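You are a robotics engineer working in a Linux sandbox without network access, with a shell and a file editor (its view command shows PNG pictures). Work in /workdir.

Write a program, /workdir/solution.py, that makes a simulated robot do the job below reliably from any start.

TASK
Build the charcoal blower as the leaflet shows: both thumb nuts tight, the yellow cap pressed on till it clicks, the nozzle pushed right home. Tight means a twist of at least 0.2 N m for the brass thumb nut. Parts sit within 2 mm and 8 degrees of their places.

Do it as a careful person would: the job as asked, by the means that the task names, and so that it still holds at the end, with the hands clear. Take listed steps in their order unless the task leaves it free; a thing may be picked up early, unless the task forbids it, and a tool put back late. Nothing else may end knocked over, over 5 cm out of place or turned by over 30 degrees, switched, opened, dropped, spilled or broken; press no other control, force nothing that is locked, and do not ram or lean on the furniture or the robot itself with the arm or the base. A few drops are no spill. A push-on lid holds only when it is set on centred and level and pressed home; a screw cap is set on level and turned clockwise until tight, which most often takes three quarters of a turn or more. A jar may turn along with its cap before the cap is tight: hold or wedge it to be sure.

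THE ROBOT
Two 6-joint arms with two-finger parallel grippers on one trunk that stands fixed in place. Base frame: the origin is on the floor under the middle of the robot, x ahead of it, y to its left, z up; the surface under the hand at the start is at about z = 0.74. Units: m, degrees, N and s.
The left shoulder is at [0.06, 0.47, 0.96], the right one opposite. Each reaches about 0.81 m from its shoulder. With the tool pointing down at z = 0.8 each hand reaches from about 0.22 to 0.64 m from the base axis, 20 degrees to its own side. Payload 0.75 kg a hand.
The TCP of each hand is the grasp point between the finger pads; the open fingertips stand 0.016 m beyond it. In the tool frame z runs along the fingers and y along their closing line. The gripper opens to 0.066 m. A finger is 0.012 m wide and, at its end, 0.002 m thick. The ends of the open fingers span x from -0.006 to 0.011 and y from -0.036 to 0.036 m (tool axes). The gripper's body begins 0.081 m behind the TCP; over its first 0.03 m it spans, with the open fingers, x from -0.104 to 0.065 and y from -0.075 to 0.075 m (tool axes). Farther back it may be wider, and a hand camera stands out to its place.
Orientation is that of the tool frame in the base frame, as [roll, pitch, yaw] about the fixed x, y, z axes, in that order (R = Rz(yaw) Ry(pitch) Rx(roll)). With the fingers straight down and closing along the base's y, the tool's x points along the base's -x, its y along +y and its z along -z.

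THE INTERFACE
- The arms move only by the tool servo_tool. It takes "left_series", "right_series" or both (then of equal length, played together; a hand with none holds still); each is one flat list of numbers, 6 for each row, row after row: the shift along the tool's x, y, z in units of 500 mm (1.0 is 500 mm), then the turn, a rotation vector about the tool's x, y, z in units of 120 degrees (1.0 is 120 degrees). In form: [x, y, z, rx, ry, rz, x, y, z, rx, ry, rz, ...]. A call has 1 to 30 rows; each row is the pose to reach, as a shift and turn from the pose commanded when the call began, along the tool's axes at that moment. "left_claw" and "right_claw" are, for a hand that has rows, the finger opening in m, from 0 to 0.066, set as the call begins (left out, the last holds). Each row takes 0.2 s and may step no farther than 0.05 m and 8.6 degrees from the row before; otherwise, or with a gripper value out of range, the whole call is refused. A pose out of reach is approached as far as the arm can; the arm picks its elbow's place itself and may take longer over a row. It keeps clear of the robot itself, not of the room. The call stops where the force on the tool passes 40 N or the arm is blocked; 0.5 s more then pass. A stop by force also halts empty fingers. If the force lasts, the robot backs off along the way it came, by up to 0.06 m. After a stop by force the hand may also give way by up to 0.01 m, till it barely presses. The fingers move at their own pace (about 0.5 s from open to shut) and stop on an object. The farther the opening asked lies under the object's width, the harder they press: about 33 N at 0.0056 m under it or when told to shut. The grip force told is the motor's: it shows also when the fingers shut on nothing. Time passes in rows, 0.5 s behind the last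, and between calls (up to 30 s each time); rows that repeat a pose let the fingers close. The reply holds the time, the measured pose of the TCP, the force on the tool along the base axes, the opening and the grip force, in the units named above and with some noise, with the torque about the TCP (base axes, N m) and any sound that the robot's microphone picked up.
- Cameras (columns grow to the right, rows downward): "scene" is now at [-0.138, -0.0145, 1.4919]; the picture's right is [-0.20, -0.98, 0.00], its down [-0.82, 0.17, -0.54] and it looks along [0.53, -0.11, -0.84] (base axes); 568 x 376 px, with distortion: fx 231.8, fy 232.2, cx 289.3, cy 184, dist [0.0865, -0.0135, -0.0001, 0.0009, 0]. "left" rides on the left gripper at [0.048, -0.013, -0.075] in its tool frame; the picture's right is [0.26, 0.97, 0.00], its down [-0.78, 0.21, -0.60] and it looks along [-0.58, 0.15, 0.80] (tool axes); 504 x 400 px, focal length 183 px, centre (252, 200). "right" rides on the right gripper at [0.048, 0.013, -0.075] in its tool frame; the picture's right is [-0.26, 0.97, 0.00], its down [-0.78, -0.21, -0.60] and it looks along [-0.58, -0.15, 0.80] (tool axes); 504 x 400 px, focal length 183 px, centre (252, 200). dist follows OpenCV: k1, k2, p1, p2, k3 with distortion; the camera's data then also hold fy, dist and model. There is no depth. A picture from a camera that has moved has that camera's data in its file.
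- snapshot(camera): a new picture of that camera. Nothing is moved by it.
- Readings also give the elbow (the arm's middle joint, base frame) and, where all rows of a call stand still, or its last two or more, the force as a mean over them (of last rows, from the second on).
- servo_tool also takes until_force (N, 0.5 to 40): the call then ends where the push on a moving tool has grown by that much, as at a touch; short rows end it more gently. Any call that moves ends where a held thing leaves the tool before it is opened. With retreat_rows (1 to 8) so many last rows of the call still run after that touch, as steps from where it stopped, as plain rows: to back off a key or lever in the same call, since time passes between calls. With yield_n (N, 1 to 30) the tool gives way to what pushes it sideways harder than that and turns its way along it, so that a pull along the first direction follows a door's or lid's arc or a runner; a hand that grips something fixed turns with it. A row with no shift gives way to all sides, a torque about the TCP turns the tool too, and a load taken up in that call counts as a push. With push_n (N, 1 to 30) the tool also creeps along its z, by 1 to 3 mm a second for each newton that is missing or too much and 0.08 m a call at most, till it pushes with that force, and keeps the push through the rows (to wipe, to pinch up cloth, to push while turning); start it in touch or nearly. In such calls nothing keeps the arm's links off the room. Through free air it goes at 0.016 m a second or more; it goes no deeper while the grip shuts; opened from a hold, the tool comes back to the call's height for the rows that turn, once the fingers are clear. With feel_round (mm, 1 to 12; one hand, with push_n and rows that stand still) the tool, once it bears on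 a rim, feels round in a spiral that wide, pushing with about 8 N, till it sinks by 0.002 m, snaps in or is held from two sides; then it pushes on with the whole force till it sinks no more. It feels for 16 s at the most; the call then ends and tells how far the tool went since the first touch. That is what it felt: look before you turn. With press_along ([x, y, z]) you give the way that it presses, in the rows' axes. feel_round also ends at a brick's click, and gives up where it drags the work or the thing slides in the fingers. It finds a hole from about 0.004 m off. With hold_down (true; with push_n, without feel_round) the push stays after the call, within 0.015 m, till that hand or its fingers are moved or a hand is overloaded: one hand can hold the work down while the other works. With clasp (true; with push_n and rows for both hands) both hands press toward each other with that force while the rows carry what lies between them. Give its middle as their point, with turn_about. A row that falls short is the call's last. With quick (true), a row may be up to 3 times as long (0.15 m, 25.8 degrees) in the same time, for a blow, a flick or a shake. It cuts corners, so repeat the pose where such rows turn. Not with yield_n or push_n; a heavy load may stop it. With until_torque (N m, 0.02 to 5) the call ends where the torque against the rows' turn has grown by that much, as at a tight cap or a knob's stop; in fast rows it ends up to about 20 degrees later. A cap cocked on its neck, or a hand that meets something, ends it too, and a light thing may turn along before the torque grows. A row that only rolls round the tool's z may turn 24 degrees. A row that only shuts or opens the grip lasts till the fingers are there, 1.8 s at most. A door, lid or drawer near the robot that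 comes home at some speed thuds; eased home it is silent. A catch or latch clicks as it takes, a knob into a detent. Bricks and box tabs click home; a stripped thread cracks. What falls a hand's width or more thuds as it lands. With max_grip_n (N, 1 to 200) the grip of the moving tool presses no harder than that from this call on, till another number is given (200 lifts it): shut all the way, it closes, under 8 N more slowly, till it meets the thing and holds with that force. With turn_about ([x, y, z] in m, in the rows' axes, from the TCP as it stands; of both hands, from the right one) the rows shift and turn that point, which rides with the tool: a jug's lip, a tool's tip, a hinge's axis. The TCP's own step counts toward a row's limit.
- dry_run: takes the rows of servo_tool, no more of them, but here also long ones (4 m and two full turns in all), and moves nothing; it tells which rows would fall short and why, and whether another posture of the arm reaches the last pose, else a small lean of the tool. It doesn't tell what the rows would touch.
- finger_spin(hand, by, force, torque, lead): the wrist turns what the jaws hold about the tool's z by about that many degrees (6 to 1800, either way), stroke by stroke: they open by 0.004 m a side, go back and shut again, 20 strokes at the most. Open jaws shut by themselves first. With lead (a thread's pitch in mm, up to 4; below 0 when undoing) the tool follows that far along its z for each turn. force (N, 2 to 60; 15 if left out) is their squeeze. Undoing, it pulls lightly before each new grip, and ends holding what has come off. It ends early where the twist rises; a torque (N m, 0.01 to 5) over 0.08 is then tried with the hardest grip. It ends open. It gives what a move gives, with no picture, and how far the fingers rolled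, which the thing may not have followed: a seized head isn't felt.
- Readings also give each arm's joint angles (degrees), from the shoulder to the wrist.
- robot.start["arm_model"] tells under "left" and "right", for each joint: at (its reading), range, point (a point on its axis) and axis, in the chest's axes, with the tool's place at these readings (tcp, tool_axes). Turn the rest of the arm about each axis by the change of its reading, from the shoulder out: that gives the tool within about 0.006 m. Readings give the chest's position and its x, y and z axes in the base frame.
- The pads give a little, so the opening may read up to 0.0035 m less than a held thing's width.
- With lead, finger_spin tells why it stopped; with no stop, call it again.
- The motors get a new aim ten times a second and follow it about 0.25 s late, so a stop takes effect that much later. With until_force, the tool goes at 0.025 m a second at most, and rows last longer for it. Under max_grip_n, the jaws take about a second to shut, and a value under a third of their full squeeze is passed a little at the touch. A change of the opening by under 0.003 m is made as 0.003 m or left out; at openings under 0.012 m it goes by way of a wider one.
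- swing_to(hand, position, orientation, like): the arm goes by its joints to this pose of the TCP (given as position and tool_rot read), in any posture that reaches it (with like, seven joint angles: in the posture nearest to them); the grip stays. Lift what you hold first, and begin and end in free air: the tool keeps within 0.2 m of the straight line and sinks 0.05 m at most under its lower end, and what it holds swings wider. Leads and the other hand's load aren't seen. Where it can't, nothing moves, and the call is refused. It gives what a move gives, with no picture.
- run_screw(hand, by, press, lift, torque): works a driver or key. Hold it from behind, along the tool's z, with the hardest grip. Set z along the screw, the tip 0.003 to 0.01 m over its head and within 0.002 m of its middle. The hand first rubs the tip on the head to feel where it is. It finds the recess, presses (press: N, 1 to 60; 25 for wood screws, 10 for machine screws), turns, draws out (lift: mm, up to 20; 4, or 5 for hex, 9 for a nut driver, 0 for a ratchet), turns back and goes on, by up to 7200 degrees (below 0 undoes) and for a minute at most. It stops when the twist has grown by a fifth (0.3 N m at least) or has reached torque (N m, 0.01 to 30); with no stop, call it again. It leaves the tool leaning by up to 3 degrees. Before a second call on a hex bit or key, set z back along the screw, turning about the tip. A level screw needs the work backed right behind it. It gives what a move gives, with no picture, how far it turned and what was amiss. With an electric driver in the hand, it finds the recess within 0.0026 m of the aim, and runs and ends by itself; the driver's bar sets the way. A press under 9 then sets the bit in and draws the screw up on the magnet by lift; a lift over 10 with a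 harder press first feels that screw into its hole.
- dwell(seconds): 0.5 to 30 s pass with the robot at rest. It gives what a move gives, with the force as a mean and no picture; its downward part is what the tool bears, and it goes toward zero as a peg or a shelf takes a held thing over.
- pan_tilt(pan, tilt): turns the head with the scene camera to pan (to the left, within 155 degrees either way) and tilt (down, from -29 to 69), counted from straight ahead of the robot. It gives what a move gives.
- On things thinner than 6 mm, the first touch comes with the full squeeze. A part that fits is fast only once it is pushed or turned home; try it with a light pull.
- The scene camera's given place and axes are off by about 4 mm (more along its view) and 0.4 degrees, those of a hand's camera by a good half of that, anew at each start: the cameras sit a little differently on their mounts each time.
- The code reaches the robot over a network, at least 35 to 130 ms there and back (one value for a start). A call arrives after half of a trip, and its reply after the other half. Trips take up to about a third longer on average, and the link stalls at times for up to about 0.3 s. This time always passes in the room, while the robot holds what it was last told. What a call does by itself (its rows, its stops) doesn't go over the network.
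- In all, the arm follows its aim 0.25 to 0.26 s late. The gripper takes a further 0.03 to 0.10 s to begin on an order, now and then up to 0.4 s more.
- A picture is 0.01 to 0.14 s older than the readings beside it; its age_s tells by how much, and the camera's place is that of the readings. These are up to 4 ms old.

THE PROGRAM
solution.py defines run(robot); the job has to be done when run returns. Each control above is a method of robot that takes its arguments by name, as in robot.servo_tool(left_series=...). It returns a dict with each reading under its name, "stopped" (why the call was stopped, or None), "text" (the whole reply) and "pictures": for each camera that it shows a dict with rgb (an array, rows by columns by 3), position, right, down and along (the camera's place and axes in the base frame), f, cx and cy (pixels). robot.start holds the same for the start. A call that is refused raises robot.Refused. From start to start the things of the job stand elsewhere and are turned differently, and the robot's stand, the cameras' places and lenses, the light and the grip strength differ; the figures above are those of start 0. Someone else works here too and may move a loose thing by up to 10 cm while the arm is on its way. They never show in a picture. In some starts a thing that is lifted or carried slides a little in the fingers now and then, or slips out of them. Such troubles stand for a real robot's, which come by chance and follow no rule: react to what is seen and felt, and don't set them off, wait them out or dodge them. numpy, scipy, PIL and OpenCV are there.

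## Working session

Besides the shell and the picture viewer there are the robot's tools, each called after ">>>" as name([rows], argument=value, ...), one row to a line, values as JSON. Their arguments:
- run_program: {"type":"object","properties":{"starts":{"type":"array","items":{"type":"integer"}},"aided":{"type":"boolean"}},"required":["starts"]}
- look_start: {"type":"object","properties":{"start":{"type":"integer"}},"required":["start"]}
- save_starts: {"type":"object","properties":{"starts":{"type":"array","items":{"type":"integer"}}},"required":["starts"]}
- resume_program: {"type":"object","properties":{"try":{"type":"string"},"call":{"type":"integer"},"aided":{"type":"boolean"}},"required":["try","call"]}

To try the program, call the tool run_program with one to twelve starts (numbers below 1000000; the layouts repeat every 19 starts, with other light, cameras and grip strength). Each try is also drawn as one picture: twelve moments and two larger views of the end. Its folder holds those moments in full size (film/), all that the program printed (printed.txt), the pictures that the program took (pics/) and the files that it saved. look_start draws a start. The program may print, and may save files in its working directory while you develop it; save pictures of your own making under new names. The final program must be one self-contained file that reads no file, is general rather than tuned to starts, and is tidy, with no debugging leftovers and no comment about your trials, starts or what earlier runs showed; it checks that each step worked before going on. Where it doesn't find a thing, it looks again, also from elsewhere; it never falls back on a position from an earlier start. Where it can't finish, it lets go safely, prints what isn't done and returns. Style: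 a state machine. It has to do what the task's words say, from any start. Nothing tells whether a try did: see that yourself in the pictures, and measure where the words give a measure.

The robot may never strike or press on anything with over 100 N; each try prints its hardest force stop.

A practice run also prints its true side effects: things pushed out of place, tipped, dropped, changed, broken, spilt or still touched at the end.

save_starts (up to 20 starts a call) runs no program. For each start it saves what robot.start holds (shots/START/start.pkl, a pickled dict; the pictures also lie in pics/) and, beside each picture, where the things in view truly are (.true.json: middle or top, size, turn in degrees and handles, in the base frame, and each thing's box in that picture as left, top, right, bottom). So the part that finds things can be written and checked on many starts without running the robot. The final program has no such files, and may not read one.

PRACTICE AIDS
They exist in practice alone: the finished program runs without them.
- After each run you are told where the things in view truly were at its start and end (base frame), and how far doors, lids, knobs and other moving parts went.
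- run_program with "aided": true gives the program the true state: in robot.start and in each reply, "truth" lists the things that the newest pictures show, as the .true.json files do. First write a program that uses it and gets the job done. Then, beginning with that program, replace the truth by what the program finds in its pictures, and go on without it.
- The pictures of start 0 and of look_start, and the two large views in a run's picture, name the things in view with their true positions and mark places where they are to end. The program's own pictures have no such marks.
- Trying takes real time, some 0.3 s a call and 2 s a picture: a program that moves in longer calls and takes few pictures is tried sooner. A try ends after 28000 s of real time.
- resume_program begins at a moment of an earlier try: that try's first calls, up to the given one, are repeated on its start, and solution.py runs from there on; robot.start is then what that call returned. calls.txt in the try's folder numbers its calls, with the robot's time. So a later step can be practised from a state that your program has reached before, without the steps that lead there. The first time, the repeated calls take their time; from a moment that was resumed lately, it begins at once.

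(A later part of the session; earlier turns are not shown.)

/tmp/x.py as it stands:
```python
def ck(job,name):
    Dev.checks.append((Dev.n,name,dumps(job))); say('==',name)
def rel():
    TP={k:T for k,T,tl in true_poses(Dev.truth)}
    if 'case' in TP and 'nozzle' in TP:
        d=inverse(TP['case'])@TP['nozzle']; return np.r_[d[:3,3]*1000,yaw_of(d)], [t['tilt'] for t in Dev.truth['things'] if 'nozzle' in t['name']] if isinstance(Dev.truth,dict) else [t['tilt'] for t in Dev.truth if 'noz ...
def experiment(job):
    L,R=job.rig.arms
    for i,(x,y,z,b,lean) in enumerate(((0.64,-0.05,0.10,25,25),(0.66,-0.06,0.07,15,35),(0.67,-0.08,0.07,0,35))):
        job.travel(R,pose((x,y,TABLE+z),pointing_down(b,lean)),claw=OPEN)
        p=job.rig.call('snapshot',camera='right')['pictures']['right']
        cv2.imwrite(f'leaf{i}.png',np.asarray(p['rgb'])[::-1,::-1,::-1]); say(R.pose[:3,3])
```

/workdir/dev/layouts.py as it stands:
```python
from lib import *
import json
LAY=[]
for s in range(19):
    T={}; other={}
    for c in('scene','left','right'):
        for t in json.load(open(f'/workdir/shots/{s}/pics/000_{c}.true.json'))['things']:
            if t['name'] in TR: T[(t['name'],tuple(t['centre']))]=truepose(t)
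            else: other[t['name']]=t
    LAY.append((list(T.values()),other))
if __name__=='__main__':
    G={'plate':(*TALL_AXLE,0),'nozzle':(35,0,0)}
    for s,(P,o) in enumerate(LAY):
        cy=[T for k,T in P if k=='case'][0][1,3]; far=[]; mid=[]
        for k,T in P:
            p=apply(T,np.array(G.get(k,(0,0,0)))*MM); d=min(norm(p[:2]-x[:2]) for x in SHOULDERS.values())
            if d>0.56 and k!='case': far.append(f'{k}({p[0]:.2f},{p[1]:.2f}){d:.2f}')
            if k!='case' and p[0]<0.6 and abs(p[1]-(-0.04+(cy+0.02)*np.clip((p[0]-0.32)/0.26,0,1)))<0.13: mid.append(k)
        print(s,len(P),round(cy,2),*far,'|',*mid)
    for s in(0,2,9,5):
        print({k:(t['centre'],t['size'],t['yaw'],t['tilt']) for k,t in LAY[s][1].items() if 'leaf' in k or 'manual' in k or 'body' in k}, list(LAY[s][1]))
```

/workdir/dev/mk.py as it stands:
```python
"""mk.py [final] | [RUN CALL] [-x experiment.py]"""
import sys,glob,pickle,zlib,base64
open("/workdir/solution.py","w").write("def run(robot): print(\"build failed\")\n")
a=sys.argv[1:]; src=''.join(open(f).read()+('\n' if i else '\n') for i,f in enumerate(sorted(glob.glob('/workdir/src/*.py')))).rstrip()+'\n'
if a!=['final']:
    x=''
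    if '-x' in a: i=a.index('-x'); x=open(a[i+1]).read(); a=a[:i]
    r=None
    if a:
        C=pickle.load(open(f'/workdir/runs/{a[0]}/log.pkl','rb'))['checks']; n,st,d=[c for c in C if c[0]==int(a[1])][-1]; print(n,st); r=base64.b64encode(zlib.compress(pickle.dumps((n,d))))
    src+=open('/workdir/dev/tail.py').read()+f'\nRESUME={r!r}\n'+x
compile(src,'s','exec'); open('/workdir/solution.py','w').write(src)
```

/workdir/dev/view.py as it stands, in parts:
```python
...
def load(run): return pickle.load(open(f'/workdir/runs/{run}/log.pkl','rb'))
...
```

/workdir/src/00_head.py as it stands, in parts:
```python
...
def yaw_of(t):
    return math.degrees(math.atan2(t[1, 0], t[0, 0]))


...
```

>>> resume_program(try="028_start13", call=661, aided=true)

```text
start 13: the program ran to its end; ended at 979 s after 6 calls; force stops 0; side effects: none; picture: runs/030_start13/film.png
truly, at the start (base frame, m): bronze bush middle [0.461, -0.238, 0.745], turned -63.0 degrees; fan wheel middle [0.39, 0.351, 0.761], turned -63.0 degrees; blower side plate middle [0.58, 0.332, 0.765], turned 83.0 degrees; cream double gear middle [0.463, 0.098, 0.75], turned 178.0 degrees; red crank gear middle [0.466, -0.165, 0.75], turned 110.0 degrees; blower crank middle [0.586, -0.276, 0.761], turned 98.0 degrees; blower nozzle middle [0.594, -0.125, 0.757], turned -141.0 degrees; brass thumb nut middle [0.434, 0.182, 0.747], turned -58.0 degrees; brass thumb nut middle [0.492, 0.223, 0.747], turned -24.0 degrees; yellow crank cap middle [0.377, -0.045, 0.747], turned 175.0 degrees; blue blower case middle [0.587, 0.055, 0.77], turned -90.0 degrees
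truly, at the end (base frame, m): fan wheel middle [0.299, -0.008, 0.776], turned -106.0 degrees; blower side plate middle [0.292, -0.014, 0.805], turned -96.0 degrees; cream double gear middle [0.302, 0.026, 0.797], turned 166.0 degrees; red crank gear middle [0.333, 0.003, 0.809], turned 155.0 degrees; blower crank middle [0.344, 0.025, 0.829], turned 65.0 degrees; blower nozzle middle [0.244, -0.132, 0.758], turned -97.0 degrees; brass thumb nut middle [0.245, 0.04, 0.791], turned -141.0 degrees; brass thumb nut middle [0.329, -0.073, 0.791], turned -116.0 degrees; yellow crank cap middle [0.333, 0.003, 0.828], turned -160.0 degrees; blower leaflet middle [0.798, -0.016, 0.873], turned -90.0 degrees; blue faucet lever middle [0.478, 0.602, 0.746], turned -140.0 degrees; blue gland nut middle [0.46, 0.69, 0.748], turned -90.0 degrees; brass spindle middle [0.57, 0.61, 0.766], turned -90.0 degrees; blue blower case middle [0.303, -0.033, 0.77], turned -97.0 degrees; black seat ring middle [0.55, 0.68, 0.745], turned -90.0 degrees
```

```bash
cd /workdir && cat runs/030_start13/out.txt; python3 -c "
import cv2,numpy as np
cv2.imwrite('viz/a.png',np.hstack([cv2.imread(f'runs/030_start13/leaf{i}.png') for i in range(3)]))"
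```

```text
[663] [ 0.59 -0.05  0.83]
[665] [ 0.63 -0.05  0.8 ]
[667] [ 0.63 -0.09  0.8 ]
[667] done real 3 sim 979 looks 0
```

View /workdir/viz/a.png

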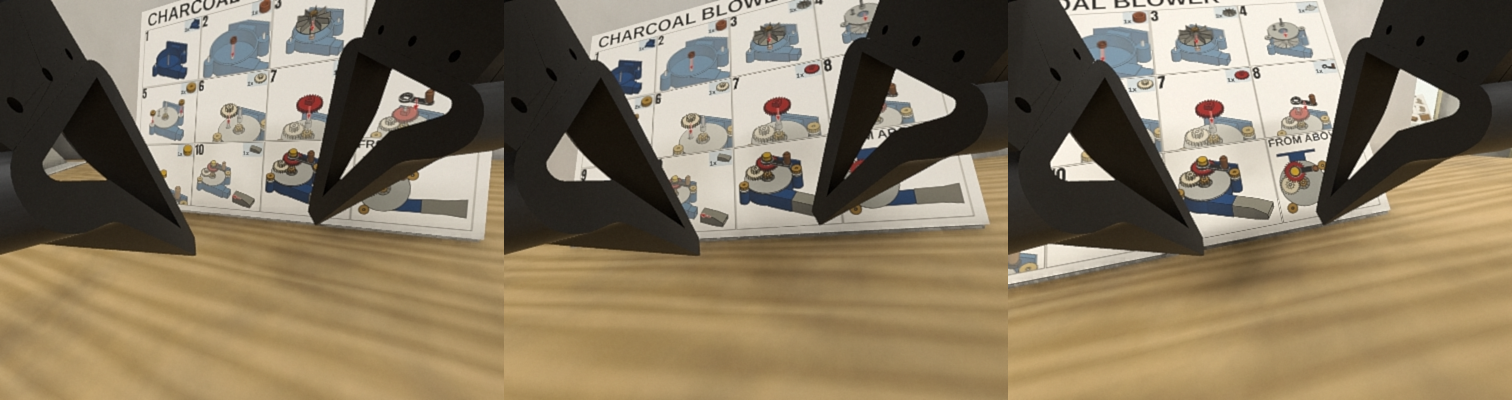

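```bash
cd /workdir && sed -i 's/((0.64,-0.05,0.10,25,25),(0.66,-0.06,0.07,15,35),(0.67,-0.08,0.07,0,35))/((0.66,-0.12,0.08,0,40),(0.69,-0.13,0.07,-3,48),(0.70,-0.13,0.06,0,52))/' /tmp/x.py && python3 dev/mk.py 028_start13 661 -x /tmp/x.py
```

```text
661 released
```

>>> resume_program(try="028_start13", call=661, aided=true)

```text
start 13: the program ran to its end; ended at 979 s after 6 calls; force stops 0; side effects: none; picture: runs/031_start13/film.png
truly, at the start (base frame, m): bronze bush middle [0.461, -0.238, 0.745], turned -63.0 degrees; fan wheel middle [0.39, 0.351, 0.761], turned -63.0 degrees; blower side plate middle [0.58, 0.332, 0.765], turned 83.0 degrees; cream double gear middle [0.463, 0.098, 0.75], turned 178.0 degrees; red crank gear middle [0.466, -0.165, 0.75], turned 110.0 degrees; blower crank middle [0.586, -0.276, 0.761], turned 98.0 degrees; blower nozzle middle [0.594, -0.125, 0.757], turned -141.0 degrees; brass thumb nut middle [0.434, 0.182, 0.747], turned -58.0 degrees; brass thumb nut middle [0.492, 0.223, 0.747], turned -24.0 degrees; yellow crank cap middle [0.377, -0.045, 0.747], turned 175.0 degrees; blue blower case middle [0.587, 0.055, 0.77], turned -90.0 degrees
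truly, at the end (base frame, m): fan wheel middle [0.299, -0.008, 0.776], turned -106.0 degrees; blower side plate middle [0.292, -0.014, 0.805], turned -96.0 degrees; cream double gear middle [0.302, 0.026, 0.797], turned 166.0 degrees; red crank gear middle [0.333, 0.003, 0.809], turned 155.0 degrees; blower crank middle [0.344, 0.025, 0.829], turned 65.0 degrees; blower nozzle middle [0.244, -0.132, 0.758], turned -97.0 degrees; brass thumb nut middle [0.245, 0.04, 0.791], turned -141.0 degrees; brass thumb nut middle [0.329, -0.073, 0.791], turned -116.0 degrees; yellow crank cap middle [0.333, 0.003, 0.828], turned -160.0 degrees; blower leaflet middle [0.798, -0.016, 0.873], turned -90.0 degrees; blue faucet lever middle [0.478, 0.602, 0.746], turned -140.0 degrees; blue gland nut middle [0.46, 0.69, 0.748], turned -90.0 degrees; brass spindle middle [0.57, 0.61, 0.766], turned -90.0 degrees; black seat ring middle [0.55, 0.68, 0.745], turned -90.0 degrees; blue blower case middle [0.303, -0.033, 0.77], turned -97.0 degrees
```

```bash
cd /workdir && cat runs/031_start13/out.txt; python3 -c "
import cv2,numpy as np
cv2.imwrite('viz/a.png',np.hstack([cv2.resize(cv2.imread(f'runs/031_start13/leaf{i}.png')[60:260,170:340],None,fx=3,fy=3,interpolation=cv2.INTER_CUBIC) for i in range(3)]))"
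```

```text
[663] [ 0.66 -0.12  0.81]
[665] [ 0.68 -0.12  0.81]
[667] [ 0.7  -0.13  0.8 ]
[667] done real 3 sim 978 looks 0
```

View /workdir/viz/a.png

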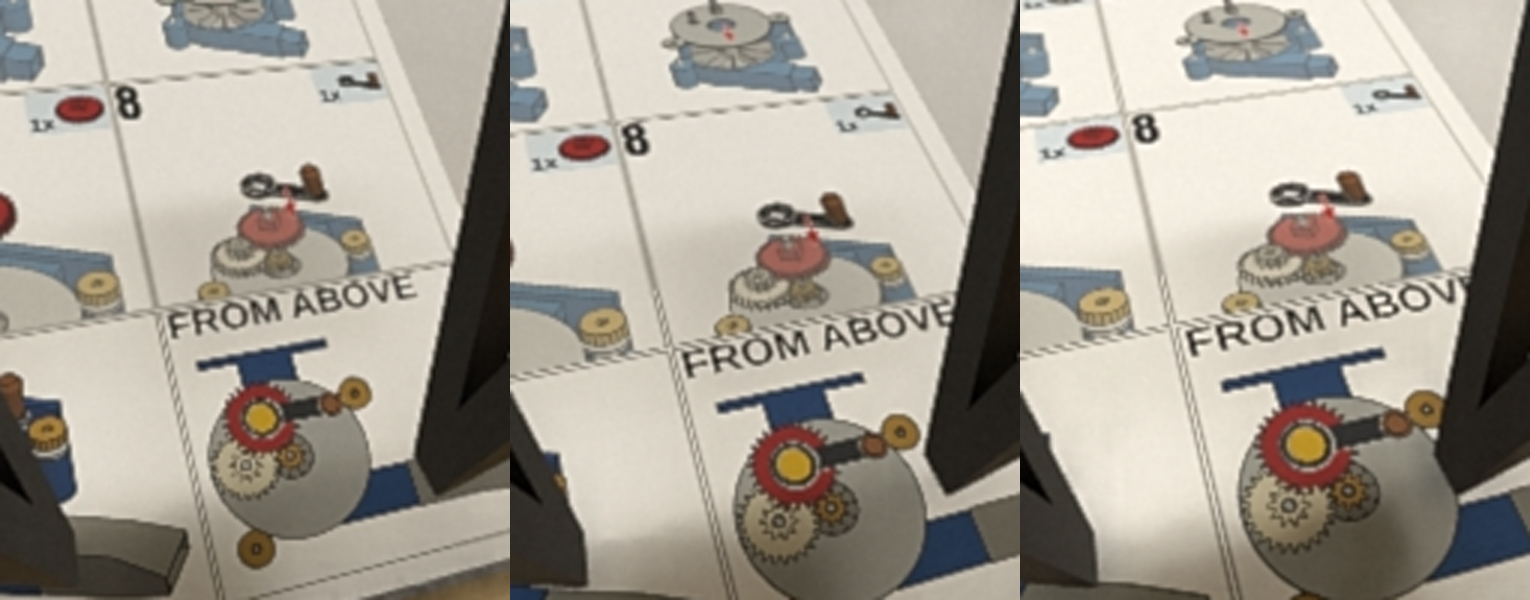

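```bash
cd /workdir; cd dev && python3 - <<'E'
import pickle
L=pickle.load(open('/workdir/runs/023_start13/log.pkl','rb'))['calls']
for n,k,kw,r in L:
    if n==598: print({a:b for a,b in r.items() if not a.startswith(('left','right','chest','text'))})
L=pickle.load(open('/workdir/runs/029_start13/log.pkl','rb'))['calls']
for n,k,kw,r in L:
    if n in(688,697): print({a:b for a,b in r.items() if not a.startswith(('left','right','chest','text'))})
from layouts import *
for s,(P,o) in enumerate(LAY):
    c=[T for k,T in P if k=='case'][0]; ys=[T[1,3] for k,T in P]; xs=[T[0,3] for k,T in P]
    oy=sorted((round(t['centre'][1]-c[1,3],2),round(t['centre'][0],2),k[:12]) for k,t in o.items() if 'blower leaf' not in k)
    print(s,c[:2,3].round(2),round(yaw_of(c)),'y',round(min(ys),2),round(max(ys),2),'rel',round(min(ys)-c[1,3],2),round(max(ys)-c[1,3],2),'x',round(min(xs),2),round(max(xs),2),oy[:2])
E
ls /workdir/runs/021_start0; cat /workdir/runs/021_start1/out.txt | cut -c1-200 | head -30
```

```text
{'stopped': None, 'clock': 908.4, 'head pan, tilt': [-3.4, 61.7], 'heard': 'snap'}
{'stopped': 'stopped in row 3 (left hand): the force on the tool passed its limit at 49 N (the readings are from after the stop); the commanded pose is now the measured one', 'clock': 1001.3, 'head pan, tilt': [-3.4, 61.7], 'stops so far': '1, the hardest at 49 N', 'stopped in row 3 (left hand)': 'the force on the tool passed its limit at 49 N (the readings are from after the stop); the commanded pose is now the measured one'}
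{'stopped': 'stopped in row 10 (left hand): the arm was blocked (hand on something outside); the commanded pose is now the measured one', 'clock': 1011.1, 'head pan, tilt': [-3.4, 61.7], 'stops so far': '3, the hardest at 49 N', 'stopped in row 10 (left hand)': 'the arm was blocked (hand on something outside); the commanded pose is now the measured one'}
0 [ 0.58 -0.02] 0 y -0.37 0.23 rel -0.35 0.25 x 0.34 0.68 []
1 [0.58 0.08] 0 y -0.34 0.4 rel -0.42 0.32 x 0.35 0.66 []
2 [ 0.58 -0.02] 0 y -0.33 0.28 rel -0.31 0.3 x 0.3 0.75 []
3 [ 0.58 -0.12] 0 y -0.47 0.2 rel -0.35 0.32 x 0.28 0.76 []
4 [ 0.58 -0.02] 0 y -0.36 0.29 rel -0.34 0.31 x 0.31 0.63 []
5 [0.58 0.08] 0 y -0.33 0.33 rel -0.41 0.25 x 0.34 0.64 []
6 [ 0.58 -0.02] 0 y -0.35 0.31 rel -0.33 0.33 x 0.28 0.64 []
7 [0.58 0.03] 0 y -0.35 0.37 rel -0.38 0.34 x 0.32 0.68 []
8 [0.58 0.13] 0 y -0.26 0.36 rel -0.39 0.23 x 0.28 0.69 []
9 [0.58 0.13] 0 y -0.25 0.34 rel -0.38 0.21 x 0.33 0.58 []
10 [ 0.58 -0.02] 0 y -0.27 0.26 rel -0.25 0.28 x 0.36 0.58 []
11 [0.58 0.08] 0 y -0.34 0.37 rel -0.42 0.29 x 0.39 0.6 []
12 [0.58 0.03] 0 y -0.36 0.33 rel -0.39 0.3 x 0.36 0.62 []
13 [0.58 0.08] 0 y -0.3 0.35 rel -0.38 0.27 x 0.38 0.63 []
14 [ 0.58 -0.02] 0 y -0.37 0.32 rel -0.35 0.34 x 0.29 0.74 [(np.float64(0.52), 0.48, 'blue faucet ')]
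15 [ 0.58 -0.02] 0 y -0.35 0.26 rel -0.33 0.28 x 0.32 0.66 []
16 [0.58 0.08] 0 y -0.26 0.26 rel -0.34 0.18 x 0.3 0.65 []
17 [ 0.58 -0.02] 0 y -0.4 0.31 rel -0.38 0.33 x 0.3 0.61 []
18 [ 0.58 -0.02] 0 y -0.39 0.24 rel -0.37 0.26 x 0.31 0.7 []
calls.txt
film
film.png
pics
printed.txt
solution.pycat: /workdir/runs/021_start1/out.txt: No such file or directory
```

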